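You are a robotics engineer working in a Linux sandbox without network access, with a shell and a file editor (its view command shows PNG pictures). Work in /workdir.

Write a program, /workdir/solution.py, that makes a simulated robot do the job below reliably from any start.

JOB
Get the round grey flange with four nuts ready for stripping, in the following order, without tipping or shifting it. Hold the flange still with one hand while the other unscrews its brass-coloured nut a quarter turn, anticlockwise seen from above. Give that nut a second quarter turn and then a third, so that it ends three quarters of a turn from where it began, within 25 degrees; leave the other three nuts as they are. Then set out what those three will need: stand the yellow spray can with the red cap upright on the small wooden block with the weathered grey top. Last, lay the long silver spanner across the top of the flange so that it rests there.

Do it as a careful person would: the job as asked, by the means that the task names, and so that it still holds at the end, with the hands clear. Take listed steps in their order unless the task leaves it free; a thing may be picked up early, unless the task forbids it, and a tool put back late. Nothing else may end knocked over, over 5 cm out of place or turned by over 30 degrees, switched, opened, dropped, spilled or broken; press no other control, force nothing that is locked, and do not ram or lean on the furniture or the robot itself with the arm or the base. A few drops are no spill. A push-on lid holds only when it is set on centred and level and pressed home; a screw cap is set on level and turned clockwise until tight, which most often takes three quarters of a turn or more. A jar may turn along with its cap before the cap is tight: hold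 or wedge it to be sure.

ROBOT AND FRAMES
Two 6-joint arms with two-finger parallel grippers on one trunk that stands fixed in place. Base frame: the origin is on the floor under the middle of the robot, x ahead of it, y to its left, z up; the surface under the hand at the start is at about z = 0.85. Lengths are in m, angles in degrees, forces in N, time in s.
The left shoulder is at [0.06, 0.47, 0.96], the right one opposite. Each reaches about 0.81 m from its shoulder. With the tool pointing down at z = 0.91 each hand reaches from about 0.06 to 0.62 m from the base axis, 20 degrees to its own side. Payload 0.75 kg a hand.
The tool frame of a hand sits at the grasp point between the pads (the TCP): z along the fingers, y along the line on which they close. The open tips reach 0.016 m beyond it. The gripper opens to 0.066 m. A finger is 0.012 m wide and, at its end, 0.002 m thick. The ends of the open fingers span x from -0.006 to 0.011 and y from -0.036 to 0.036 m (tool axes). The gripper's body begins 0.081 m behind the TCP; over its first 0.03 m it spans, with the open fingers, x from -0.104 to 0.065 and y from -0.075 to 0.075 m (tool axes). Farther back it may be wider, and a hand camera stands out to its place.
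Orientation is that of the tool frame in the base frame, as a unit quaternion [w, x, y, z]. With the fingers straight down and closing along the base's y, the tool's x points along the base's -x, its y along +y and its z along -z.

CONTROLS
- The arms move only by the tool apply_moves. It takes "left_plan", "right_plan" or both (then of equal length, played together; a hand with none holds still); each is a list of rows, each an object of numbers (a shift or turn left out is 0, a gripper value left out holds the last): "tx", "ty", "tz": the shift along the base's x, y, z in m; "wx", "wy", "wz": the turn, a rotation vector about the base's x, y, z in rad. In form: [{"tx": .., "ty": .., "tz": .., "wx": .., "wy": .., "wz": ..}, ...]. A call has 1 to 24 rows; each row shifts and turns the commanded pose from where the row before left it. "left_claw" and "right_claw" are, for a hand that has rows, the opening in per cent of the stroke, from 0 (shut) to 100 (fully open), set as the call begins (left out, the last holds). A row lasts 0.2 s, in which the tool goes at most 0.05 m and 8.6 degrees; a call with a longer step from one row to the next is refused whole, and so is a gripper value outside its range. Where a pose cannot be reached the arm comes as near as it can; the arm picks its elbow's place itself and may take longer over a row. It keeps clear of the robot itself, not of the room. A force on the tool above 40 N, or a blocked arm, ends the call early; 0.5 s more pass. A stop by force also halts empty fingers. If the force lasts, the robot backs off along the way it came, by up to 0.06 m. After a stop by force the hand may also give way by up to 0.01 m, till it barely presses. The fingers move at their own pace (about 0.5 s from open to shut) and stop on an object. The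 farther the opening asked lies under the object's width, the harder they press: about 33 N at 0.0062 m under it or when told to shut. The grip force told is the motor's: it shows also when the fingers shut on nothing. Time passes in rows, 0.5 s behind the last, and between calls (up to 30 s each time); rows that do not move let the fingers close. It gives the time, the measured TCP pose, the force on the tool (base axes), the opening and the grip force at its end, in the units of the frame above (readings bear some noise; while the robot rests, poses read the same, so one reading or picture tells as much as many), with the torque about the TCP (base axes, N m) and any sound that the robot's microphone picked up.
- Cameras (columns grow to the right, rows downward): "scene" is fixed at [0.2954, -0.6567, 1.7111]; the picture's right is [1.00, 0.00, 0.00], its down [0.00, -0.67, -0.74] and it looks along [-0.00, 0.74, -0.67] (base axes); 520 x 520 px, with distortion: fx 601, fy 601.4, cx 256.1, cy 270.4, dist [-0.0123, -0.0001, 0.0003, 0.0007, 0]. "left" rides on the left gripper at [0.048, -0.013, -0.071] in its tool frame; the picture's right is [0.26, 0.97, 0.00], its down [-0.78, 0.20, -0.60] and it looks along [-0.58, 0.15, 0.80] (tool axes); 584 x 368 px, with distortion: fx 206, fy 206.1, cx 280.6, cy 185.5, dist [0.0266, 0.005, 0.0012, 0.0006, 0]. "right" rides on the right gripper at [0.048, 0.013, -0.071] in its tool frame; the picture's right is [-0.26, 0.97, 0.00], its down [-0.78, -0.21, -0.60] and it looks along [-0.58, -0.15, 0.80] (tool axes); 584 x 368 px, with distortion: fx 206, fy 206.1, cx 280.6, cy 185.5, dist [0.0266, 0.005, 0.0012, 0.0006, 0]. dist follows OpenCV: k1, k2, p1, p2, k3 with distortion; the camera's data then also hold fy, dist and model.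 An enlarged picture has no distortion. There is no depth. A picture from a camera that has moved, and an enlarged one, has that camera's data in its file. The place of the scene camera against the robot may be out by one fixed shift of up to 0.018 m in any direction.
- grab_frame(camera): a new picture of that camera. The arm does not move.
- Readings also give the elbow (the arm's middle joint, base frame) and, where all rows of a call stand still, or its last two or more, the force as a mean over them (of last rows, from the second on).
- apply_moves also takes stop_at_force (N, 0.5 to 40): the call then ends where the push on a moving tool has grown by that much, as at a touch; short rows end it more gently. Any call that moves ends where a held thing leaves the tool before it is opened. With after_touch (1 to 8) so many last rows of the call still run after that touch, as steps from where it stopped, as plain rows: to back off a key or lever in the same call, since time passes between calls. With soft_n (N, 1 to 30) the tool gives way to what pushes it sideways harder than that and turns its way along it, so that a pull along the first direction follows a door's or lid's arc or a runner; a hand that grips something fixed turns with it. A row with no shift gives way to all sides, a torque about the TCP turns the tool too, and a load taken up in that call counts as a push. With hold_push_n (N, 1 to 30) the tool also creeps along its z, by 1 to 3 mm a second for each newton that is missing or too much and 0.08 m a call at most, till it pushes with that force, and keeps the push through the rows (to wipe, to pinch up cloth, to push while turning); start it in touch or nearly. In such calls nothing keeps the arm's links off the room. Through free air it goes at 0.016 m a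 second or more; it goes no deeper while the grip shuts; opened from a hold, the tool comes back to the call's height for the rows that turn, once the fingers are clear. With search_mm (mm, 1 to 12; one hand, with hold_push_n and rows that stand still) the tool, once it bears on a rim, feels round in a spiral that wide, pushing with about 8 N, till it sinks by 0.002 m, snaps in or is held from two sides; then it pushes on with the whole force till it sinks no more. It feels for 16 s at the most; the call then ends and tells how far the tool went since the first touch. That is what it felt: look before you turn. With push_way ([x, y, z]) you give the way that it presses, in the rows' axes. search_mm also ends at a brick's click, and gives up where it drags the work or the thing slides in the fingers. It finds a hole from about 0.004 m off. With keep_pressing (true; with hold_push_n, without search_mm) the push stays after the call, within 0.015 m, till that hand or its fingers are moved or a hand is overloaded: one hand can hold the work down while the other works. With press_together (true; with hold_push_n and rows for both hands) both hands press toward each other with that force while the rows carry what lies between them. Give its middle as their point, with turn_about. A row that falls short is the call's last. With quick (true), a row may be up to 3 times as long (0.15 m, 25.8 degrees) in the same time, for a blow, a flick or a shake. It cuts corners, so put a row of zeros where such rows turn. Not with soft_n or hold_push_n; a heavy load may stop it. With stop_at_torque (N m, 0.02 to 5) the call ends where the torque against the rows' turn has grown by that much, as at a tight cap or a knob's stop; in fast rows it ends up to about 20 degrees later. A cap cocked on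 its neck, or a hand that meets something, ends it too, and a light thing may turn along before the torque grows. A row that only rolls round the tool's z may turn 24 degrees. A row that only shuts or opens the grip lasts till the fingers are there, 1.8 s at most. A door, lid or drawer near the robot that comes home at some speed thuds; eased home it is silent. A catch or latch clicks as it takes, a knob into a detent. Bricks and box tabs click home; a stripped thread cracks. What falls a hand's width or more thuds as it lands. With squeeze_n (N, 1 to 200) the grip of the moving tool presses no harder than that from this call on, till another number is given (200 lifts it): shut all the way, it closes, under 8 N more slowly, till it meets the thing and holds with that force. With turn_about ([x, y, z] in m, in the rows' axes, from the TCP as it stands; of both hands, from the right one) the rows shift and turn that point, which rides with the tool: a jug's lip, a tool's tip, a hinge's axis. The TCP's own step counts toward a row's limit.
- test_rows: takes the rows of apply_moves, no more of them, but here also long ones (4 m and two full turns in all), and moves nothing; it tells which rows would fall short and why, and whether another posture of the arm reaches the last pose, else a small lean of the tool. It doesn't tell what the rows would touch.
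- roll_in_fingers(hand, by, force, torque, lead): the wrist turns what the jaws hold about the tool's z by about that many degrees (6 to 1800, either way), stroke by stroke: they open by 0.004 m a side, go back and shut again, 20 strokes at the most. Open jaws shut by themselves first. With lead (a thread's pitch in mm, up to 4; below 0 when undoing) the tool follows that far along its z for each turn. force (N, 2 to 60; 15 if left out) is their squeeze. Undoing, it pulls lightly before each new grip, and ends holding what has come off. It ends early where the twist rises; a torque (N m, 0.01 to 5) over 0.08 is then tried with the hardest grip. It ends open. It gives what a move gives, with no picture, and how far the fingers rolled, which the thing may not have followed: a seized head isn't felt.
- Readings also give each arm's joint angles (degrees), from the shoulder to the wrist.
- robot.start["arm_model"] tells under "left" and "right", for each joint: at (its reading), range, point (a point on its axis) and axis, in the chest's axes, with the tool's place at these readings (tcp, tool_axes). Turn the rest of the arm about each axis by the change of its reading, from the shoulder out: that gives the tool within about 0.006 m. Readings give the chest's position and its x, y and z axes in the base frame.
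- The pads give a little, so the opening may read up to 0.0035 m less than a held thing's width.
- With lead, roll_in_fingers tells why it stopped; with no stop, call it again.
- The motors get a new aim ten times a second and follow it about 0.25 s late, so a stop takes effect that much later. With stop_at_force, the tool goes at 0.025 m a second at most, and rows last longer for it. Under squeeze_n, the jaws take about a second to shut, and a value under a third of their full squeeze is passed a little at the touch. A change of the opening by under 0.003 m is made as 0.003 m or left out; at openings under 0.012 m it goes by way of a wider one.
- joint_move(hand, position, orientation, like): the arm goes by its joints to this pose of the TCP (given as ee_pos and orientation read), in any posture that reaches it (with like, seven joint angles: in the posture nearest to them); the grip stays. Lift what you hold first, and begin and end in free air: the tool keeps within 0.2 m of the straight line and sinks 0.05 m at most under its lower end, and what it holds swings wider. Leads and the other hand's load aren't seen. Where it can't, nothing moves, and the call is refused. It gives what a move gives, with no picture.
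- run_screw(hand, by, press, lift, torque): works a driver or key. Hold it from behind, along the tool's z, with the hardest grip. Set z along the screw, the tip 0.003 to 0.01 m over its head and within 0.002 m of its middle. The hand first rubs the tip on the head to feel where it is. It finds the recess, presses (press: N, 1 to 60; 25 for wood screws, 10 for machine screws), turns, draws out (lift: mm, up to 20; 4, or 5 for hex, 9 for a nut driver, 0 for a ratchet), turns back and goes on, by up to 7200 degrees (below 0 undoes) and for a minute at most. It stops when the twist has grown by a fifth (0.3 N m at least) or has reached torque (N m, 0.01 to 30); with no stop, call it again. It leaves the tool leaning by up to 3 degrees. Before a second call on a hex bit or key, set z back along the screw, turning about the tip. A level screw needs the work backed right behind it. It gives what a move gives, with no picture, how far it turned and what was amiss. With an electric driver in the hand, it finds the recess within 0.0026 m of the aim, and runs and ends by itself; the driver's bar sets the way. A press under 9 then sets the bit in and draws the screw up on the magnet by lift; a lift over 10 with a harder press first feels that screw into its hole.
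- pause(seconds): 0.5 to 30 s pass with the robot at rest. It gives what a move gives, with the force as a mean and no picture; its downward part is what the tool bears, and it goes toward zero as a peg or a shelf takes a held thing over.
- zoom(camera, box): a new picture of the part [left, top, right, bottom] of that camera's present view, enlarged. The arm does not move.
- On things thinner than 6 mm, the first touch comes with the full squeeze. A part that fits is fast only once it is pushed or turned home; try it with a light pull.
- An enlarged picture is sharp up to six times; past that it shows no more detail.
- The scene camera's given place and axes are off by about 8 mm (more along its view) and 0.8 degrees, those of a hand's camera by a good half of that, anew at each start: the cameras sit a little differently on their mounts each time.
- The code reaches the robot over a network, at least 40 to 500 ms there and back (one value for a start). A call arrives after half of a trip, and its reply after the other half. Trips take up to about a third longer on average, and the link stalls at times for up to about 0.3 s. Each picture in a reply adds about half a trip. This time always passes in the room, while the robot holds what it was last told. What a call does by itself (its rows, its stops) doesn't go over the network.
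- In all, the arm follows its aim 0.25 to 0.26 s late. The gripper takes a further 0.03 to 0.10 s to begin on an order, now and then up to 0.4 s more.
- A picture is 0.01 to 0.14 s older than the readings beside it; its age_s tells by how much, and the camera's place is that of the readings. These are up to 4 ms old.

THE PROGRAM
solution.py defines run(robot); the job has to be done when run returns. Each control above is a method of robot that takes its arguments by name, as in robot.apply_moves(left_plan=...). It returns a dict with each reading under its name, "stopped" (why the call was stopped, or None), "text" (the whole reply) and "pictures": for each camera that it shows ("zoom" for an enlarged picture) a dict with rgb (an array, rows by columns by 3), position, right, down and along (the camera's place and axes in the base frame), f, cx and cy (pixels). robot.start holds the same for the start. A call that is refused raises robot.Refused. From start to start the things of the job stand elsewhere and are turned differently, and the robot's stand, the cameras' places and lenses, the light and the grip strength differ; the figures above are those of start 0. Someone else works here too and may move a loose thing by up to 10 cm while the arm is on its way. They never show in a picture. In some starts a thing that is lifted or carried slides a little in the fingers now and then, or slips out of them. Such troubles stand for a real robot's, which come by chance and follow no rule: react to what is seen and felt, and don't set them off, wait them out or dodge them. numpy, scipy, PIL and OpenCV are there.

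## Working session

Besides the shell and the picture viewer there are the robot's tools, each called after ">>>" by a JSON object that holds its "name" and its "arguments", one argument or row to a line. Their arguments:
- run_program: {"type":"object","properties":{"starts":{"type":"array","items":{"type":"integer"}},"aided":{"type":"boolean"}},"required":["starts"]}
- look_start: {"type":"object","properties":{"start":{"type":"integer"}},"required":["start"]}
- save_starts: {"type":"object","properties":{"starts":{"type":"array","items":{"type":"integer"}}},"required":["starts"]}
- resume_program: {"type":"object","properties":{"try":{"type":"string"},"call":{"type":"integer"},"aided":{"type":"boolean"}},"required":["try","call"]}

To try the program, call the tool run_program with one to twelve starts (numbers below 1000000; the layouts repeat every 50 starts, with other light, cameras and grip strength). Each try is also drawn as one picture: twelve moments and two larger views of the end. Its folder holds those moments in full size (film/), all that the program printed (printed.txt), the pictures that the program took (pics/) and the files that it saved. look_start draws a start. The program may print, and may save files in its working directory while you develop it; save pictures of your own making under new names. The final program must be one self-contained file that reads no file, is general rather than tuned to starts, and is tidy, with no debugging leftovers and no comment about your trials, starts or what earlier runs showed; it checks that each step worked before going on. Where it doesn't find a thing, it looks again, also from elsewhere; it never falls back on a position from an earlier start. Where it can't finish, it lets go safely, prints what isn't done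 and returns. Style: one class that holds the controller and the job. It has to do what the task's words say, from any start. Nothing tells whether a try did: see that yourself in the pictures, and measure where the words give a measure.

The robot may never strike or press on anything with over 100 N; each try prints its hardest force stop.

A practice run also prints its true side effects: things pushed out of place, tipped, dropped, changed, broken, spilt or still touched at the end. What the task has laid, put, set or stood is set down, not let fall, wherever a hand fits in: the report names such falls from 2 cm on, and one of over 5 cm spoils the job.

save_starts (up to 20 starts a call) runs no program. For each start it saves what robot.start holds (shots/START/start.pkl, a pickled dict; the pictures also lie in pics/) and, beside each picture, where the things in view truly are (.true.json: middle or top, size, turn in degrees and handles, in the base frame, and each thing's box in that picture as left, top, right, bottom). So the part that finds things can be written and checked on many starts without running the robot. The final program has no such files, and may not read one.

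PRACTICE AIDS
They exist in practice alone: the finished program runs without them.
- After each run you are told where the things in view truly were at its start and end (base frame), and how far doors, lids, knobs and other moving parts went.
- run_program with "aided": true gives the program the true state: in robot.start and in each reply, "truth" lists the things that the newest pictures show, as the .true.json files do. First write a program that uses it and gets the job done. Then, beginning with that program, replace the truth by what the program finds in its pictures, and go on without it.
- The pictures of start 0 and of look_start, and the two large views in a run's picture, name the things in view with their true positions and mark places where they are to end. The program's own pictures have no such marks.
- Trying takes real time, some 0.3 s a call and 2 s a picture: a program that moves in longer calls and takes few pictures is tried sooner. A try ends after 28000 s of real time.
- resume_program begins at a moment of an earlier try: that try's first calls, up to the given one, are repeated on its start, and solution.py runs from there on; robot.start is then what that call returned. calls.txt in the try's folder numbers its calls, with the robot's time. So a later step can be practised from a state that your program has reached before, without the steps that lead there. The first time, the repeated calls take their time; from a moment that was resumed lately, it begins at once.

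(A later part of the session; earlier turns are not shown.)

```bash
cd /workdir && ls && wc -l src/*.py && cat src/a_head.py src/b_geom.py src/c_vision.py
```

```text
dev
pics
runs
shots
solution.py
src
start0
   40 src/a_head.py
   88 src/b_geom.py
  424 src/c_vision.py
  154 src/d_body.py
  124 src/e_plan.py
  605 src/f_job.py
 1435 total
"""Ready a bolted flange for stripping.

The right hand holds the flange down while the left turns the brass nut by three
quarter turns. Then the spray can is stood on the block and the spanner is laid
across the flange.

The scene camera gives the layout. The arms' readings are off by millimetres and
degrees, so each hand looks at a thing with its own camera before it touches it
and aims at the thing as it appears in that arm's own readings.

A pose is a pair (position, rotation matrix) in the base frame. A thing's pose has
its origin on the bench under its middle. Angles are in degrees.
"""
from collections import namedtuple
from itertools import product

import cv2
import numpy as np
from scipy.ndimage import gaussian_filter1d
from scipy.optimize import differential_evolution
from scipy.spatial.transform import Rotation

UP = np.array([0.0, 0.0, 1.0])
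BENCH_Z = 0.85

# The things of the job (m). The flange's x axis points at the brass nut.
FLANGE_R, BORE_R, FLANGE_H, BOLT_R = 0.075, 0.030, 0.034, 0.054
NUT_FLATS, BRASS_TOP, STUD_R, STUD_TOP = 0.019, 0.0513, 0.0053, 0.056
CAN_R, CAN_H, CAP_R = 0.0312, 0.235, 0.0278
BLOCK = (0.150, 0.070, 0.040)
BEAM, NAIL_TOP = (0.420, 0.090, 0.070), 0.102
SPANNER_L, SPANNER_W, SPANNER_H = 0.268, 0.0147, 0.0065
TOP = dict(flange=FLANGE_H, block=BLOCK[2], beam=BEAM[2], spanner=SPANNER_H, can=CAN_H)

# The robot (m).
HANDS = ("left", "right")
SHOULDER = dict(left=np.array([0.06, 0.47, 0.96]), right=np.array([0.06, -0.47, 0.96]))
UPPER_ARM, FOREARM, WRIST_TO_TCP = 0.3059, 0.300, 0.1997
MAX_DROOP, MAX_WRIST_BEND = np.radians([81.3, 118.0])
FULL_GAP, TIP_Z = 0.066, 0.0156


# ------------------------------------------------------------------ geometry

def turn(axis, degrees):
    """Rotation matrix of a turn about a unit axis."""
    return Rotation.from_rotvec(np.radians(degrees) * np.asarray(axis, float)).as_matrix()


def rotvec(matrix):
    return Rotation.from_matrix(matrix).as_rotvec()


def swing_between(a, b):
    """Rotation vector of the shortest turn from one unit vector to another."""
    axis = np.cross(a, b)
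    sine = np.linalg.norm(axis)
    return axis * np.arctan2(sine, a @ b) / max(sine, 1e-12)


def heading(vector):
    return float(np.degrees(np.arctan2(vector[1], vector[0])))


def azimuth(hand, point):
    """The heading of a point from a hand's shoulder."""
    return heading(np.asarray(point)[:2] - SHOULDER[hand][:2])


def bearing(degrees):
    """Level unit vector with this heading."""
    return np.array([np.cos(np.radians(degrees)), np.sin(np.radians(degrees)), 0.0])


def wrap(degrees, period=360.0):
    return (degrees + period / 2) % period - period / 2


def level_distance(a, b):
    return float(np.hypot(a[0] - b[0], a[1] - b[1]))


def tool_axes(yaw, pitch, roll=0.0):
    """Tool orientation; the fingers point level at pitch 0 and straight down at 90."""
    down = np.diag([-1.0, 1.0, -1.0])
    return turn(UP, yaw) @ turn([0, 1, 0], pitch - 90) @ down @ turn(UP, roll)


def on_bench(x, y, yaw=0.0):
    return np.array([x, y, BENCH_Z]), turn(UP, yaw)


def place(pose, points):
    """Points given in a pose's own frame, in the frame that the pose is given in."""
    return pose[0] + np.asarray(points, float) @ pose[1].T


def local(pose, points):
    return (np.asarray(points, float) - pose[0]) @ pose[1]


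def yaw_of(pose):
    return heading(pose[1][:, 0])


def tilt_of(pose):
    return float(np.degrees(np.arccos(np.clip(pose[1][2, 2], -1, 1))))


def compose(outer, inner):
    return place(outer, inner[0]), outer[1] @ inner[1]


def relative(frame, pose):
    return local(frame, pose[0]), frame[1].T @ pose[1]


def shifted(pose, by):
    return pose[0] + by, pose[1]


def backed(pose, by):
    """A hand's pose drawn back along its fingers."""
    return shifted(pose, -by * pose[1][:, 2])


def without(layout, *names):
    return {name: pose for name, pose in layout.items() if name not in names}


# -------------------------------------------------------------------- vision

# What the inside of an edge has against its outside, as weights on: lighter,
# darker, bluer, yellower, redder, greener. A clear edge scores 1 or more.
LIGHTER = np.array([9.0, 0, 0, 0, 0, 0])
DARKER = np.array([0, 5.0, 0, 0, 0, 0])
GREYER = np.array([0, 0, 11.0, 0, 0, 0])
YELLOWER = np.array([0, 0, 0, 5.0, 0, 0])
REDDER = np.array([0, 0, 0, 0, 5.0, 0])
GREENER = np.array([0, 0, 0, 0, 0, 5.0])


def project(view, points):
    """Pixels at which points show; those behind the camera land far outside."""
    d = np.asarray(points, float) - view["position"]
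    depth = d @ view["along"]
    x, y = (np.clip(d @ view[a] / np.maximum(depth, 1e-4), -4, 4) for a in ("right", "down"))
    k1, k2, p1, p2, k3 = view.get("dist", np.zeros(5))
    r2 = x * x + y * y
    gain = 1 + r2 * (k1 + r2 * (k2 + r2 * k3))
    gain = np.maximum(gain, 0.7)
    u = x * gain + 2 * p1 * x * y + p2 * (r2 + 2 * x * x)
    v = y * gain + p1 * (r2 + 2 * y * y) + 2 * p2 * x * y
    pixels = np.stack([view["f"] * u + view["cx"], view.get("fy", view["f"]) * v + view["cy"]], -1)
    return np.where(depth[..., None] > 1e-4, pixels, -1e4)


def sample(image, pixels):
    """Image values at an array of pixels; 0 outside the image."""
    count = pixels.size // 2
    table = np.resize(pixels.astype(np.float32), (count // 256 + 1, 256, 2))
    values = cv2.remap(image, table, None, cv2.INTER_LINEAR)
    return values.reshape(-1, *image.shape[2:])[:count].reshape(pixels.shape[:-1] + image.shape[2:])


def colour_maps(rgb):
    """Lightness, blueness and redness of each pixel."""
    r, g, b = cv2.split(cv2.GaussianBlur(rgb.astype(np.float32), (0, 0), 0.7))
    return cv2.merge([(r + g + b) / 765, (b - r) / (b + r + 20), (r - g) / (r + g + 20)])


def make_view(picture):
    """A picture with its colour maps, a mask that is 1 where nothing hides it, and the bench's colour."""
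    view = dict(picture, maps=colour_maps(picture["rgb"]), clear=np.ones(picture["rgb"].shape[:2], np.float32))
    return dict(view, wood=wood_colour(view))


def masked(view, hulls, margin):
    """The view without what lies behind these convex hulls, or within a margin of them (degrees)."""
    clear = np.ones_like(view["clear"])
    for hull in hulls:
        ahead = hull[(hull - view["position"]) @ view["along"] > 0.004]
        if len(ahead) > 2:
            pixels = project(dict(view, dist=np.zeros(5)), ahead)
            cv2.fillConvexPoly(clear, cv2.convexHull(pixels.astype(np.int32)), 0)
    size = 2 * int(np.radians(margin) * view["f"]) + 1
    return dict(view, clear=view["clear"] * cv2.erode(clear, np.ones((size, size))))


def ramp(value, low, high):
    return np.clip((value - low) / (high - low), 0, 1)


def wood_colour(view):
    """Lightness, blueness and redness of the bench top in this view."""
    x, y = np.meshgrid(np.arange(0.25, 0.75, 0.01), np.arange(-0.7, 0.7, 0.01))
    pixels = project(view, np.dstack([x, y, np.full_like(x, BENCH_Z)]))
    seen = sample(view["maps"], pixels)[sample(view["clear"], pixels) > 0.99]
    light, blue, red = seen.T
    wood = seen[(light > 0.35) & (blue < -0.06) & (blue > -0.4) & (red < 0.2)]
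    return np.median(wood, axis=0) if len(wood) > 30 else np.array([0.8, -0.18, 0.07])


def surface_classes(maps, wood):
    """How well each pixel matches the surfaces that matter, from 0 to 1."""
    light, blue, red = maps[..., 0] / wood[0], maps[..., 1] - wood[1], maps[..., 2] - wood[2]
    plain = ramp(blue, 0.45, 0.35) * ramp(np.abs(red + 0.05), 0.16, 0.10)
    return dict(
        wood=ramp(blue, 0.08, 0.03) * ramp(blue, -0.22, -0.14) * ramp(light, 0.35, 0.5) * ramp(red, 0.2, 0.12),
        flange=plain * ramp(blue, 0.11, 0.17) * ramp(light, 0.3, 0.42) * ramp(light, 0.98, 0.86),
        block=plain * ramp(blue, 0.01, 0.05) * ramp(blue, 0.20, 0.15) * ramp(light, 0.42, 0.55) * ramp(light, 1.04, 0.96),
        beam=plain * ramp(blue + light - 1, 0.04, 0.12) * ramp(light, 0.98, 1.04),
        spanner=plain * ramp(blue, 0.04, 0.13) * ramp(light, 0.35, 0.5),
        red=ramp(red, 0.15, 0.25) * ramp(maps[..., 1], -0.15, -0.25) * ramp(light, 0.1, 0.2),
        yellow=ramp(blue, -0.18, -0.32) * ramp(red, 0.14, 0.07) * ramp(light, 0.15, 0.3))


def surfaces_at(view, points):
    """The surface classes that show at points, 0 where they are hidden, and which of the points show."""
    pixels = project(view, points)
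    clear = sample(view["clear"], pixels) > 0.99
    classes = surface_classes(sample(view["maps"], pixels), view["wood"])
    return {surface: match * clear for surface, match in classes.items()}, clear


def bareness(views, points):
    """For each point, how surely one of the views sees bare bench through it, from 0 to 1."""
    return np.max([surfaces_at(view, points)[0]["wood"] for view in views], axis=0)


def templates(name, u, v):
    """(surface, region, weight) triples that describe a flat-topped thing from above."""
    def box(length, width):
        return (np.abs(u) < length / 2) & (np.abs(v) < width / 2)

    r = np.hypot(u, v)
    if name == "flange":
        return [("flange", (r > BORE_R + 0.003) & (r < FLANGE_R - 0.003), 1.0),
                ("flange", (r > FLANGE_R + 0.01) & (r < FLANGE_R + 0.04), -0.8),
                ("flange", r < BORE_R - 0.005, -0.15)]
    if name == "spanner":
        beside = (np.abs(u) < 0.09) & (np.abs(np.abs(v) - 0.022) < 0.006)
        beyond = (np.abs(np.abs(u) - 0.165) < 0.02) & (np.abs(v) < 0.008)
        return [("spanner", box(0.24, 0.010), 1.0), ("spanner", beside & (v > 0), -0.6),
                ("spanner", beside & (v < 0), -0.6), ("spanner", beyond, -0.5)]
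    length, width, _ = BLOCK if name == "block" else BEAM
    return [(name, box(length - 0.006, width - 0.006), 1.0),
            (name, box(length + 0.05, width + 0.05) & ~box(length + 0.01, width + 0.01), -0.9)]


def peaks(points, scores, apart, count):
    """Indices of the best scores whose points lie this far apart."""
    found, scores = [], scores.copy()
    while len(found) < count and scores.max(initial=0) > 0.15:
        found.append(scores.argmax())
        scores[np.linalg.norm(points - points[found[-1]], axis=1) < apart] = -1
    return found


def search_flat(view, name, near, reach):
    """The likeliest places of a flat-topped thing that stands level with a point, within reach: [(pose, score)]."""
    step = 0.003 if name == "spanner" else 0.004
    half = int(dict(flange=0.12, block=0.12, spanner=0.19, beam=0.25)[name] / step)
    span = int(reach / step) + half
    x, y = np.meshgrid(*[np.arange(-span, span + 1) * step] * 2)
    feet = near + np.dstack([x, y, np.zeros_like(x)])
    classes, clear = surfaces_at(view, feet + TOP[name] * UP)

    def mean_over(surface, region, least):
        kernel = (region / region.sum()).astype(np.float32)
        total, seen = (cv2.filter2D(a.astype(np.float32), -1, kernel, borderType=cv2.BORDER_CONSTANT)
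                       for a in (classes[surface], clear))
        return total / np.maximum(seen, least)

    u, v = np.meshgrid(*[np.arange(-half, half + 1) * step] * 2)
    yaws = np.arange(0.0, 180.0, dict(flange=180, block=9, spanner=3, beam=4)[name])
    scores = np.array([sum(weight * mean_over(surface, region, 0.5 if weight > 0 else 0.3)
                           for surface, region, weight in templates(name, c * u + s * v, c * v - s * u))
                       for c, s, _ in map(bearing, yaws)])
    inside = np.hypot(x, y) <= reach
    feet, best, yaw = feet[inside], scores.max(axis=0)[inside], yaws[scores.argmax(axis=0)][inside]
    return [((feet[k], turn(UP, yaw[k] + flip)), best[k])
            for k in peaks(feet, best, 0.04, 5) for flip in ((0, 180) if name == "spanner" else (0,))]


# Spots on and beside the can: whether red or yellow, the weight, and the place toward the eye, aside and up.
CAN_SPOTS = np.array(
    [(red, 1, *(radius * bearing(angle)[:2]), height) for red, radius, heights in [
        (1, CAP_R, (0.194, 0.211, 0.228)), (1, CAN_R, (0.031, 0.044, 0.174)), (0, CAN_R, (0.006, 0.018, 0.057, 0.11, 0.161))]
     for height in heights for angle in (-55, 0, 55)]
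    + [(height > 0.18, -1, 0, side * (CAN_R + 0.006), height) for side in (1, -1) for height in (0.08, 0.14, 0.20, 0.22)]
    + [(1, -1, -CAP_R, aside, CAN_H + 0.008) for aside in (-0.01, 0.01)])


def search_can(view, near, reach, rise, frames):
    """The likeliest places of the can, its middle this high over a point and turned by one of these frames."""
    x, y, z = np.meshgrid(*[np.arange(-reach, reach, 0.004)] * 2, rise)
    middles = near + np.stack([x, y, z], -1)[np.hypot(x, y) <= reach]
    if reach > 0.1:
        classes = surfaces_at(view, middles[:, None] + np.outer([0, 0.03, 0.09], frames[0][2, 2] * UP))[0]
        middles = middles[(classes["yellow"] + classes["red"]).max(axis=1) > 0.3]
    red, weights, places = CAN_SPOTS[:, 0] > 0, CAN_SPOTS[:, 1], CAN_SPOTS[:, 2:] - CAN_H / 2 * UP
    scores = []
    for frame in frames:
        aside = np.cross(frame[:, 2], view["position"] - middles)
        aside /= np.linalg.norm(aside, axis=1, keepdims=True)
        axes = np.stack([np.cross(aside, frame[:, 2]), aside, np.broadcast_to(frame[:, 2], aside.shape)], axis=1)
        classes, clear = surfaces_at(view, middles[:, None] + places @ axes)
        scores.append(np.where(red, classes["red"], classes["yellow"]) @ weights / np.maximum(clear[:, weights > 0].sum(axis=1), 18))
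    best, frame = np.max(scores, axis=0), np.array(frames)[np.argmax(scores, axis=0)]
    return [((middles[k] - CAN_H / 2 * frame[k][:, 2], frame[k]), best[k]) for k in peaks(middles, best, 0.012, 8)]


def line(a, b, count, kind):
    """Edge points (position, direction, kind) from a to b, with the inside on their left."""
    a, b = np.asarray(a, float), np.asarray(b, float)
    along = (np.arange(count)[:, None] + 0.5) / count
    return np.c_[a + along * (b - a), np.tile(np.r_[(b - a) / np.linalg.norm(b - a), kind], (count, 1))]


def arc(radius, z, start, end, count, kind, centre=(0.0, 0.0)):
    a = np.radians(start + (end - start) * (np.arange(count) + 0.5) / count)
    way = np.sign(end - start)
    return np.c_[centre[0] + radius * np.cos(a), centre[1] + radius * np.sin(a), np.full(count, z),
                 -way * np.sin(a), way * np.cos(a), np.zeros(count), np.tile(kind, (count, 1))]


def polygon(corners, z, spacing, kind):
    pairs = zip(corners, corners[1:] + corners[:1])
    return np.vstack([line([*a, z], [*b, z], max(2, round(level_distance(a, b) / spacing)), kind) for a, b in pairs])


def facing(eye, radius):
    """Headings between which a round upright thing's wall faces the eye."""
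    half = np.degrees(np.arccos(min(1.0, radius / max(np.hypot(eye[0], eye[1]), 1e-6))))
    return heading(eye) - half, heading(eye) + half


def flanks(eye, radius, low, high, count, kind):
    left, right = (radius * bearing(a) for a in facing(eye, radius))
    return np.vstack([line(right + low * UP, right + high * UP, count, kind),
                      line(left + high * UP, left + low * UP, count, kind)])


def flange_outline(eye):
    start, end = facing(eye, FLANGE_R)
    count = int((end - start) / 5)
    parts = [arc(FLANGE_R, FLANGE_H, end, start + 360, 72 - count, GREYER),
             arc(BORE_R, FLANGE_H, 360, 0, 40, LIGHTER + GREYER)]
    if count > 8:
        parts += [arc(FLANGE_R, FLANGE_H, start + 10, end - 10, count, LIGHTER),
                  arc(FLANGE_R, 0.0, start + 10, end - 10, count // 2, (GREYER + DARKER) / 2),
                  flanks(eye, FLANGE_R, 0.003, FLANGE_H - 0.003, 3, GREYER)]
    return np.vstack(parts)


def nut_outline(eye):
    """The brass nut's top face, with a corner on the x axis, and the end of its stud."""
    corners = [tuple(NUT_FLATS / np.sqrt(3) * bearing(60 * k)[:2]) for k in range(6)]
    edges = polygon(corners, BRASS_TOP, 0.0012, YELLOWER + LIGHTER)
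    start, end = facing(eye, STUD_R)
    return np.vstack([edges, arc(STUD_R, BRASS_TOP, start, end, 10, DARKER)])


def can_outline(eye):
    """The can's flanks, its foot, the edges of its two red bands and its cap."""
    start, end = facing(eye, CAN_R)
    front = start + 15, end - 15
    parts = [flanks(eye, CAN_R, 0.055, 0.160, 14, YELLOWER), flanks(eye, CAP_R, 0.192, 0.222, 10, REDDER)]
    parts += [arc(radius, z, *front, 10, kind) for radius, z, kind in [
        (CAN_R, 0.0, YELLOWER), (CAN_R, 0.0248, REDDER), (CAN_R, 0.0498, GREENER),
        (CAN_R, 0.1682, REDDER), (CAN_R, 0.1806, GREENER), (CAP_R, 0.1868, REDDER)]]
    if eye[2] > CAN_H:
        parts.append(arc(0.0244, CAN_H, end + 35, start + 325, 14, REDDER))
    return np.vstack(parts)


def slab_outline(size, kind):
    x, y = size[0] / 2, size[1] / 2
    return polygon([(x, y), (-x, y), (-x, -y), (x, -y)], size[2], size[1] / 14, kind)


def spanner_outline(eye):
    """The spanner with its ring at -x and its open jaw at +x."""
    w, z = SPANNER_W / 2, SPANNER_H
    jaw = [(0.100, -w), (0.111, -0.0193), (0.128, -0.0175), (0.134, -0.0098), (0.116, -0.0098), (0.111, 0.0)]
    jaw += [(x, -y) for x, y in reversed(jaw[:-1])]
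    return np.vstack([line([-0.10, -w, z], [0.098, -w, z], 36, GREYER), line([0.098, w, z], [-0.10, w, z], 36, GREYER),
                      arc(0.016, z, 35, 325, 18, GREYER, (-0.118, 0)), arc(0.010, z, 360, 0, 12, GREYER, (-0.118, 0))]
                     + [line([*a, z], [*b, z], 3, GREYER) for a, b in zip(jaw, jaw[1:])])


def fingers_outline(gap):
    """The ends of both fingers as the hand's own camera sees them, in the tool frame."""
    corners = np.array([(0.0136, 0.0132, -0.025), (0.0085, 0.0027, 0), (0.0085, -0.0003, 0),
                        (-0.0009, -0.0003, 0), (-0.0099, 0.0022, -0.025)]) + [0, gap / 2, TIP_Z]
    edges = [(corners[0], corners[1]), (corners[2], corners[3]), (corners[3], corners[4])]
    edges += [(b * [1, -1, 1], a * [1, -1, 1]) for a, b in edges]
    return np.vstack([line(a, b, 12, DARKER) for a, b in edges])


OUTLINES = dict(flange=flange_outline, can=can_outline, spanner=spanner_outline,
                block=lambda eye: slab_outline(BLOCK, 1.3 * GREYER),
                beam=lambda eye: slab_outline(BEAM, (LIGHTER + GREYER) * 0.7))


LEAST_MATCH = dict(flange=0.5, can=0.55, spanner=0.5, block=0.5, beam=0.4)


def nudged(pose, change):
    """A pose shifted by change[:3] and turned about its own origin by the rotation vector change[3:]."""
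    return pose[0] + change[:3], Rotation.from_rotvec(change[3:]).as_matrix() @ pose[1]


def find_edges(view, pixels, normals, kinds, window):
    """For each point, the offset along its normal to the likeliest edge, and that edge's strength."""
    blur = max(1.0, window / 4)
    steps = np.arange(-int(2.5 * window + 3 * blur), int(2.5 * window + 3 * blur) + 1)
    spots = pixels[:, None] + steps[None, :, None] * normals[:, None]
    sideways = blur * normals[:, None, ::-1] * [1, -1]
    profile = sum(sample(view["maps"], spots + k * sideways) for k in (-1, 0, 1)) / 3
    fall = -gaussian_filter1d(profile, blur, axis=1, order=1, mode="nearest") * 2.5 * np.hypot(blur, 1.2)
    response = (np.maximum(np.stack([fall, -fall], -1), 0).reshape(*fall.shape[:2], 6) * kinds[:, None]).sum(-1)
    response *= gaussian_filter1d(sample(view["clear"], spots), blur, axis=1) > 0.98
    before, middle, after = response[:, :-2], response[:, 1:-1], response[:, 2:]
    peak = (middle > before) & (middle >= after) & (before > 0) & (after > 0)
    score = peak * np.tanh(middle) * np.exp(-0.5 * (steps[1:-1] / window) ** 2)
    row, best = np.arange(len(pixels)), score.argmax(axis=1)
    a, b, c = before[row, best], middle[row, best], after[row, best]
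    offset = steps[1:-1][best] + 0.5 * (c - a) / np.maximum(2 * b - a - c, 1e-6)
    found = score[row, best] > 0.01
    return np.where(found, offset, 0.0), found * ramp(b, 0.15, 0.7)


def fit(view, outline, guess, spread, window):
    """Draw an outline onto the picture's edges.

    spread holds how far the guess may be off (x, y, z in m, then turns about them in
    degrees) and window how far its edges may be from the true ones (m). Returns the
    pose, the share of the visible outline that lies on edges, and the share visible.
    """
    prior = np.r_[spread[:3], np.radians(spread[3:])] ** -2.0
    pose = guess
    middle = place(guess, outline(local(guess, view["position"]))[:, :3]).mean(axis=0)
    scale = view["f"] / np.linalg.norm(middle - view["position"])
    finest = max(1.2, 0.0006 * scale)
    for width in np.r_[np.geomspace(max(window * scale, finest), finest, 9), finest, finest]:
        edges = outline(local(pose, view["position"]))
        pixels = project(view, place(pose, edges[:, :3]))
        along = project(view, place(pose, edges[:, :3] + 1e-4 * edges[:, 3:6])) - pixels
        normals = along[:, ::-1] * [-1, 1] / (np.linalg.norm(along, axis=1, keepdims=True) + 1e-12)
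        visible = sample(view["clear"], pixels) > 0.99
        offset, strength = find_edges(view, pixels, normals, edges[:, 6:], width)
        slopes = np.stack([((project(view, place(nudged(pose, 1e-5 * axis), edges[:, :3])) - pixels)
                            * normals).sum(axis=1) / 1e-5 for axis in np.eye(6)], axis=1) * visible[:, None]
        strayed = np.r_[pose[0] - guess[0], rotvec(pose[1] @ guess[1].T)]
        change = np.zeros(6)
        for _ in range(4):
            weight = strength / (1 + ((offset - slopes @ change) / (0.6 * width)) ** 2) ** 2 / width ** 2
            change = np.linalg.solve(slopes.T @ (weight[:, None] * slopes) + np.diag(prior),
                                     slopes.T @ (weight * offset) - prior * strayed)
        pose = nudged(pose, change)
    on_edge = strength * (np.abs(offset - slopes @ change) < 1.3 * finest) * visible
    return pose, float(on_edge.sum() / max(visible.sum(), 1)), float(visible.mean())


def face_brass(view, flange):
    """The flange's pose turned so that its x axis points at the brass nut, and how clear that is.

    Anticlockwise from the brass nut come the bright, the black and the rusty one.
    """
    yaws = np.arange(0, 360, 2)
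    ring = [0.0075 * bearing(a) + z * UP for a in range(0, 360, 30) for z in (FLANGE_H + 0.008, FLANGE_H + 0.013)]
    pixels = project(view, place(flange, [BOLT_R * bearing(yaw) + np.array(ring) for yaw in yaws]))
    maps, clear = sample(view["maps"], pixels), sample(view["clear"], pixels) > 0.99
    face = project(view, place(flange, [[r * bearing(yaw) + FLANGE_H * UP for yaw in yaws] for r in (0.036, 0.070)]))
    grey = np.median(sample(view["maps"], face)[sample(view["clear"], face) >= sample(view["clear"], face).max()], axis=0)
    light, blue, red = maps[..., 0] / grey[0], maps[..., 1] - grey[1], maps[..., 2] - grey[2]
    looks = [2 * ramp(blue, -0.15, -0.45) * ramp(red / np.minimum(blue, -0.01), -0.42, -0.3),
             ramp(light, 1.05, 1.5) * ramp(blue, -0.2, -0.12),
             ramp(light, 0.85, 0.5) * ramp(blue, -0.2, -0.12),
             1.5 * ramp(red, 0.08, 0.22) * ramp(red / np.minimum(blue, -0.01), -0.35, -0.47)]
    score = sum(np.roll((look * clear).mean(axis=1), -45 * k) for k, look in enumerate(looks))
    score = gaussian_filter1d(score, 1.5, mode="wrap")
    best = score.argmax()
    rival = score[np.abs(wrap(yaws - yaws[best])) > 30].max()
    return (flange[0], flange[1] @ turn(UP, yaws[best])), float(score[best] - rival)


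def fit_nut(view, flange):
    """The brass nut's pose, with a corner on its x axis, and how well that fits."""
    guesses = [compose(flange, ([BOLT_R, 0, 0], turn(UP, yaw))) for yaw in range(0, 60, 15)]
    fits = [fit(view, nut_outline, guess, [0.002, 0.002, 0.0005, 0.01, 0.01, 10], 0.002) for guess in guesses]
    pose, support, visible = max(fits, key=lambda result: result[1])
    return pose, support * min(1.0, visible / 0.5)


def through_nut(flange, fitted):
    """The flange's pose turned to point exactly at the fitted nut, if that fit is good."""
    nut, support = fitted
    return (flange[0], flange[1] @ turn(UP, heading(local(flange, nut[0])))) if support > 0.4 else flange


def search(view, name, near, reach, slant):
    """The likeliest poses of a thing whose foot is level with a point and within reach of it: [(pose, score)]."""
    if name != "can":
        return search_flat(view, name, near, reach)
    rises = CAN_H / 2 + 0.004 * np.arange(-int(2 * slant - 1), int(2 * slant))
    return search_can(view, near, reach, rises, [np.eye(3)])


def best_fit(view, name, candidates, slant):
    """The best of the scored poses, drawn onto the edges, or None. The view's level may be off by slant degrees."""
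    spread = [0.02, 0.02, 0.004 * slant, slant, slant, 0.01 if name in ("flange", "can") else 8]
    best, most = None, LEAST_MATCH[name]
    for pose, score in candidates:
        fitted, support, visible = fit(view, OUTLINES[name], pose, spread, 0.005 if name == "can" else 0.008)
        match = (support * min(1.0, visible / 0.4) + score) / 2
        if match > most:
            best, most = fitted, match
    return best


def locate(view, name, near, reach, slant):
    return best_fit(view, name, search(view, name, near, reach, slant), slant)


RESTS_ON = dict(can="block", spanner="flange")
CAN_POINTS = np.array([CAN_R * bearing(a) + z * UP for a in range(0, 360, 30) for z in (0, 0.06, 0.12, CAN_H)])
FLANGE_POINTS = np.array([(FLANGE_R + 0.002) * bearing(a) + z * UP for a in range(0, 360, 15) for z in (0, FLANGE_H)])
CORES = dict(can=0.5 * CAN_POINTS[::4] + 0.01 * UP, spanner=np.outer(np.linspace(-0.11, 0.11, 9), [1, 0, 0]))


def seek(view, layout, name, near, reach, slant):
    """Locate a thing on the bench or on top of what it belongs on, leaving out what hides it or looks like it."""
    hulls = [place(layout[other], points) for other, points, matters in [
        ("can", CAN_POINTS, name != "can"), ("flange", FLANGE_POINTS, name == "spanner")] if matters and other in layout]
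    view, base = masked(view, hulls, 0), RESTS_ON.get(name)
    candidates = search(view, name, on_bench(*near[:2])[0], reach, slant)
    if base in layout and level_distance(layout[base][0], near) < reach + 0.07:
        candidates = [(pose, score) for pose, score in candidates
                      if thing_distance(base, layout[base], place(pose, CORES[name])).min() > 0]
        candidates += search(view, name, layout[base][0] + TOP[base] * UP, 0.07, slant)
    if name == "block" and name in layout:
        candidates.append((layout[name], 0.4))
    return best_fit(view, name, candidates, slant)


def at_rest(name, seen):
    """A seen pose set level, on the bench or on top of what the thing belongs on."""
    top = TOP[RESTS_ON[name]] if name in RESTS_ON else 0.0
    return shifted(on_bench(*seen[0][:2], yaw_of(seen)), top * (seen[0][2] > BENCH_Z + top / 2) * UP)
```

```bash
cd /workdir && cat src/d_body.py src/e_plan.py
```

```text
# ------------------------------------------------- the robot's body in the room

def finger_corners(side, gap):
    """Corners of one finger's hull in the tool frame: four at the tip, the middle and the root."""
    y = gap / 2 + np.array([0, 0.003, 0.003, 0, 0.003, 0.022, 0.021, 0.003, 0.004, 0.022, 0.022, 0.004])
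    x = [0.0085, 0.0085, -0.0015, -0.0015, 0.030, 0.030, -0.029, -0.029, 0.02, 0.02, -0.02, -0.02]
    z = [TIP_Z] * 4 + [-0.045, -0.045, -0.052, -0.052] + [-0.076] * 4
    return np.c_[x, side * y, z]


def finger_points(gap):
    hulls = [finger_corners(side, gap) for side in (1, -1)]
    return np.vstack([c[:4] + t * (c[4:8] - c[:4]) for c in hulls for t in np.linspace(0, 1, 6)] + [c[8:] for c in hulls])


# Rail, wrist, hand camera and the two parts of the camera block: low and high corners in the tool frame.
BODY_BOXES = np.array([[(-0.020, -0.075, -0.098), (0.020, 0.075, -0.075)],
                       [(-0.031, -0.031, -0.230), (0.029, 0.031, -0.078)],
                       [(0.020, -0.027, -0.097), (0.067, 0.027, -0.072)],
                       [(-0.090, -0.022, -0.142), (-0.030, 0.022, -0.107)],
                       [(-0.118, -0.022, -0.133), (-0.088, 0.022, -0.096)]])


def box_surface(low, high, spacing=0.02):
    axes = [np.linspace(a, b, int((b - a) / spacing) + 2) for a, b in zip(low, high)]
    grid = np.stack(np.meshgrid(*axes), -1).reshape(-1, 3)
    return grid[(np.isclose(grid, low) | np.isclose(grid, high)).any(axis=1)]


BODY_POINTS = np.vstack([box_surface(*box) for box in BODY_BOXES])


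def box_distance(points, low, high):
    beyond = np.maximum(low - points, points - high)
    return np.linalg.norm(np.maximum(beyond, 0), axis=-1) + np.minimum(beyond.max(axis=-1), 0)


def post_distance(points, radius, height):
    radial, above = np.hypot(points[..., 0], points[..., 1]) - radius, points[..., 2] - height
    return np.hypot(np.maximum(radial, 0), np.maximum(above, 0)) + np.minimum(np.maximum(radial, above), 0)


def hand_distance(points, gap):
    """Distance to a hand from points given in its tool frame."""
    taper = ramp(points[:, 2:], TIP_Z, -0.045)
    high = [0.0085, gap / 2 + 0.003, TIP_Z] + taper * [0.022, 0.019, 0]
    low = [-0.0015, -gap / 2 - 0.003, -0.076] - taper * [0.028, 0.019, 0]
    return np.min([0.92 * box_distance(points, low, high)] + [box_distance(points, *box) for box in BODY_BOXES], axis=0)


def thing_distance(name, pose, points):
    """Distance from points in the room to one thing, to the flange's nuts or to the other hand."""
    p = local(pose, points)
    if name == "hand":
        return hand_distance(p, FULL_GAP)
    if name == "nuts":
        return np.min([post_distance(p - BOLT_R * bearing(a), 0.012, STUD_TOP) for a in (0, 90, 180, 270)], axis=0)
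    if name in ("flange", "can"):
        return post_distance(p, FLANGE_R if name == "flange" else CAN_R, TOP[name])
    sizes = dict(block=[BLOCK], beam=[BEAM, (BEAM[0] - 0.04, 0.015, NAIL_TOP)], spanner=[(SPANNER_L, 0.04, SPANNER_H)])
    return np.min([box_distance(p, (-x / 2, -y / 2, -1), (x / 2, y / 2, z)) for x, y, z in sizes[name]], axis=0)


def room_clearance(layout, points, but=()):
    """The least distance from points to the things of a layout."""
    return min([thing_distance(name, pose, points).min() for name, pose in layout.items() if name not in but] + [1.0])


def reach_slack(hand, pose):
    """How much farther out the wrist could go at this height."""
    wrist = pose[0] - WRIST_TO_TCP * pose[1][:, 2] - SHOULDER[hand]
    lowest_elbow = UPPER_ARM * np.cos(MAX_DROOP)
    if wrist[2] > (UPPER_ARM + FOREARM) * np.cos(MAX_DROOP):
        farthest = np.sqrt(max((UPPER_ARM + FOREARM) ** 2 - wrist[2] ** 2, 0))
    else:
        farthest = UPPER_ARM * np.sin(MAX_DROOP) + np.sqrt(max(FOREARM ** 2 - (wrist[2] - lowest_elbow) ** 2, 0))
    return farthest - np.hypot(wrist[0], wrist[1])


def elbow_and_wrist(hand, pose):
    wrist = pose[0] - WRIST_TO_TCP * pose[1][:, 2] - SHOULDER[hand]
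    span = np.linalg.norm(wrist)
    bend = np.arccos(np.clip((UPPER_ARM ** 2 + span ** 2 - FOREARM ** 2) / (2 * UPPER_ARM * span), -1, 1))
    droop = np.arccos(wrist[2] / span) - bend
    elbow = UPPER_ARM * (np.sin(droop) * bearing(heading(wrist)) + np.cos(droop) * UP)
    return SHOULDER[hand] + elbow, SHOULDER[hand] + wrist


def within_reach(hand, pose, slack=0.02):
    """The pose, drawn toward the shoulder as far as the arm's length and the wrist's bend demand."""
    inward = -bearing(azimuth(hand, pose[0]))
    pose = shifted(pose, max(slack - reach_slack(hand, pose), 0) * inward)
    while level_distance(pose[0], SHOULDER[hand]) > 0.25:
        elbow, wrist = elbow_and_wrist(hand, pose)
        if (wrist - elbow) @ pose[1][:, 2] > FOREARM * np.cos(MAX_WRIST_BEND):
            break
        pose = shifted(pose, 0.01 * inward)
    return pose


def arm_coordinates(hand, pose):
    """A pose as heading, distance and height from the shoulder, swing from upright, and roll."""
    toward = azimuth(hand, pose[0])
    axes = turn(UP, -toward) @ pose[1]
    swing = swing_between(-UP, axes[:, 2])
    roll = heading(-Rotation.from_rotvec(-swing).apply(axes[:, 0]))
    return np.array([toward, level_distance(pose[0], SHOULDER[hand]), pose[0][2], swing[0], swing[1], roll])


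def arm_pose(hand, coordinates):
    toward, distance, height, *swing, roll = coordinates
    position = SHOULDER[hand] * [1, 1, 0] + distance * bearing(toward) + height * UP
    return position, turn(UP, toward) @ Rotation.from_rotvec([*swing, 0]).as_matrix() @ tool_axes(roll, 90)


def arm_clearance(layout, hand, pose, but=()):
    """The least distance from the forearm and elbow to the things of a layout."""
    elbow, wrist = elbow_and_wrist(hand, pose)
    forearm = np.linspace(elbow, wrist, 12)
    return min(room_clearance(layout, forearm, but) - 0.035, room_clearance(layout, elbow[None], but) - 0.055)


def hand_clearance(layout, hand, pose, gap, but=()):
    """The least distance from a hand and its arm to the things of a layout."""
    points = place(pose, np.vstack([finger_points(gap), BODY_POINTS]))
    return min(room_clearance(layout, points, but), arm_clearance(layout, hand, pose, but))


def lack(clearance, wanted):
    """A cost that is 0 from the wanted clearance on and 1 where none is left."""
    return np.maximum(1 - np.asarray(clearance) / wanted, 0) ** 2


def route(layout, hand, start, goal, gap, load=None, lowest=0.0):
    """Poses from start to goal: up, round the shoulder and down, as low as the things allow.

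    load holds points of what the hand carries, in its tool frame.
    """
    def clearance(pose):
        carried = 1.0 if load is None else room_clearance(layout, place(pose, load))
        return min(hand_clearance(layout, hand, pose, gap), carried)

    a, b = arm_coordinates(hand, start), arm_coordinates(hand, goal)
    wanted = min(0.035, clearance(start) - 0.002, clearance(goal) - 0.002)
    choices = []
    for cruise in np.arange(max(min(a[2], b[2], 1.2), lowest), 1.29, 0.03):
        over = [np.r_[end[:2], max(end[2], cruise), end[3:]] for end in (a, b)]
        across = [within_reach(hand, arm_pose(hand, c)) for c in np.linspace(*over, 11)]
        choices.append((min(map(clearance, across)), across))
        if choices[-1][0] >= wanted:
            break
    return max(choices, key=lambda choice: choice[0])[1] + [goal]


# ------------------------------------------------------------------ planning

NUT_GAP, NUT_HOVER, STROKE_ROOM = 0.034, 0.030, 66.0
PRESS_DEPTH = 0.04  # how far below a surface the soft arm aims when it presses on it
SPANNER_GAP, CAP_GRIP_Z = 0.040, 0.212
SPANNER_POINTS = np.array([(x, y * (1 if abs(x) > 0.09 else 0.4), 0)
                           for x in np.linspace(-0.5, 0.5, 13) * SPANNER_L for y in (-0.019, 0.019)])
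LOAD_POINTS = dict(can=CAN_POINTS, spanner=SPANNER_POINTS)
WIDE_GAP = 0.062

# The right hand's pose in the flange's frame and its opening; the left hand's lean and the yaw from which it has room.
Hold = namedtuple("Hold", "cost pose gap lean yaw")


def nut_pose(flange, yaw, lean):
    """The left hand round the brass nut, leaning by a level rotation vector (degrees)."""
    axes = Rotation.from_rotvec([*lean, 0], degrees=True).as_matrix() @ tool_axes(yaw, 90)
    return place(flange, [BOLT_R, 0, FLANGE_H + 0.0125]) - axes[:, 2] * (TIP_Z - 0.0035), axes


def press_pose(spot, yaw, pitch, roll=0.0, gap=0.0):
    """A hand with the lowest corner of its fingertips on a spot."""
    axes = tool_axes(yaw, pitch, roll)
    tips = np.vstack([finger_corners(side, gap)[:4] for side in (1, -1)]) @ axes.T
    weights = np.exp((tips[:, 2].min() - tips[:, 2]) / 0.001)
    return spot - weights @ tips / weights.sum(), axes


def cap_pose(foot, pitch):
    """The right hand round the cap of a can whose foot is here."""
    return foot + CAP_GRIP_Z * UP, tool_axes(azimuth("right", foot), pitch)


def plan_hold(layout):
    """How both hands fit onto the flange, clear of each other and of the other things."""
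    flange, ajar = layout["flange"], finger_points(NUT_GAP)
    toward = {hand: azimuth(hand, flange[0]) for hand in HANDS}

    def pressing(gap, angle, radius, slant, pitch, roll):
        spot = flange[0] - radius * bearing(toward["right"] + angle) + FLANGE_H * UP
        return press_pose(spot, toward["right"] + slant, pitch, roll, gap)

    def cost(choice, gap):
        angle, radius, slant, pitch, roll, yaw, *lean = choice
        right = pressing(gap, *choice[:5])
        left = [nut_pose(flange, toward["left"] + yaw + turned, lean) for turned in np.linspace(0, STROKE_ROOM, 4)]
        raised = [backed(left[0], NUT_HOVER), backed(left[3], NUT_HOVER), backed(left[1], 0.07)]
        fingers, body = place(right, finger_points(gap)), place(right, BODY_POINTS)
        points = np.vstack([fingers, body])
        apart = hand_distance(np.vstack([local(pose, points) for pose in left + raised]), NUT_GAP).min()
        left_points = np.vstack([place(pose, ajar) for pose in left] + [place(pose, BODY_POINTS) for pose in left[::3]])
        slack = dict(right=reach_slack("right", right), left=reach_slack("left", raised[0]))
        return (3 * lack(apart, 0.03)
                + 2 * lack(slack["right"], 0.010) + 0.1 * lack(slack["right"], 0.03)
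                + 0.1 * lack(reach_slack("right", shifted(right, -PRESS_DEPTH * UP)), 0.008)
                + 2 * lack(slack["left"], 0.015) + 0.5 * lack(slack["left"], 0.04)
                + 3 * lack(min(body[:, 2].min() - BENCH_Z, thing_distance("flange", flange, body).min()), 0.018)
                + 2 * lack(thing_distance("nuts", flange, points).min(), 0.010)
                + 8 * lack(thing_distance("flange", flange, fingers).min() + 0.01, 0.01)
                + 1.0 * lack(FLANGE_R - radius, 0.016)
                + 3 * lack(hand_clearance(layout, "right", right, gap, but=["flange"]), 0.025)
                + 3 * lack(room_clearance(layout, left_points, but=["flange"]), 0.015)
                + 0.08 * (roll / 90) ** 2 + 0.08 * (slant / 45) ** 2 + 0.05 * ((45 - pitch) / 25) ** 2
                + 0.2 * (np.hypot(*lean) / 22) ** 2 + 0.3 * (np.hypot(*lean) / 22) ** 6)

    plans = []
    for seed, (gap, rolls) in enumerate([(0.0, (-100, 100)), (WIDE_GAP, (15, 110)), (WIDE_GAP, (-110, -15))] * 2):
        bounds = [(-130, 130), (0.040, 0.071), (-50, 50), (14, 65), rolls, (-150, 150 - STROKE_ROOM), (-26, 26), (-26, 26)]
        best = differential_evolution(cost, bounds, args=(gap,), popsize=9, maxiter=60, tol=0, mutation=(0.4, 0.9),
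                                      recombination=0.8, strategy="randtobest1bin", polish=False, seed=seed)
        plans.append(Hold(best.fun, relative(flange, pressing(gap, *best.x[:5])), gap, best.x[6:], toward["left"] + best.x[5]))
        if best.fun < 0.6:
            break
    return min(plans, key=lambda plan: plan.cost)


def plan_aside(layout, hold, views):
    """The nearest bare spot of the bench where the can is out of the pressing arm's way, or None."""
    can, others, pressing = layout["can"][0], without(layout, "can"), compose(layout["flange"], hold.pose)
    for distance, way in product(np.arange(0.06, 0.26, 0.02), range(0, 360, 15)):
        spot = can + distance * bearing(way)
        path = np.vstack([foot + CAN_POINTS for foot in np.linspace(can, spot, 5)[1:]])
        footing = [spot + r * bearing(a) for r in (0.02, 0.05) for a in range(0, 360, 30)]
        if (0.30 < level_distance(spot, SHOULDER["right"]) < 0.55 and room_clearance(others, path) > 0.02
                and hand_clearance(dict(can=on_bench(*spot[:2])), "right", pressing, hold.gap) > 0.055
                and bareness(views, footing).min() > 0.5):
            return spot
    return None


def awkwardness(layout, hand, pose, gap, but):
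    """A cost for a pose that lies near the arm's limits or near things."""
    wrist = elbow_and_wrist(hand, pose)[1]
    return (3 * lack(0.03 - level_distance(within_reach(hand, backed(pose, 0.04), 0.04)[0], backed(pose, 0.04)[0]), 0.03)
            + 3 * lack(170 - abs(arm_coordinates(hand, pose)[5]), 40)
            + 3 * lack(level_distance(wrist, SHOULDER[hand]) - 0.08, 0.08)
            + 3 * lack(hand_clearance(layout, hand, pose, gap, but), 0.03))


def plan_lay(layout, views, grip):
    """The cost and the pose of the best way to lay the spanner between the nuts with this grip."""
    choices = []
    for yaw in (45, 135, 225, 315):
        laid = compose(layout["flange"], (FLANGE_H * UP, turn(UP, yaw)))
        ends = place(laid, [(x, y, 0) for x in (-0.145, -0.125, -0.105, 0.105, 0.125, 0.145) for y in (-0.02, 0, 0.02)])
        hand = compose(laid, grip)
        choices.append((awkwardness(layout, "left", hand, SPANNER_GAP, ["flange", "spanner"])
                        + 4 * lack(room_clearance(layout, place(laid, SPANNER_POINTS), ["flange", "spanner"]), 0.02)
                        + 3 * (1 - bareness(views, ends).mean())
                        + 0.2 * (arm_coordinates("left", hand)[5] / 120) ** 2, laid))
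    return min(choices, key=lambda choice: choice[0])


def plan_spanner_grip(layout, views):
    """The left hand's pose in the spanner's frame that suits both picking it up and laying it."""
    def cost(choice):
        grip = press_pose(np.zeros(3), *choice)
        pick = compose(layout["spanner"], grip)
        return (awkwardness(layout, "left", pick, SPANNER_GAP, ["spanner"]) + plan_lay(layout, views, grip)[0]
                + 0.2 * (arm_coordinates("left", pick)[5] / 120) ** 2 + 0.5 * ((88 - choice[1]) / 30) ** 2)

    return press_pose(np.zeros(3), *min(product((0, 180), (88, 80, 72, 64, 56)), key=cost))
```

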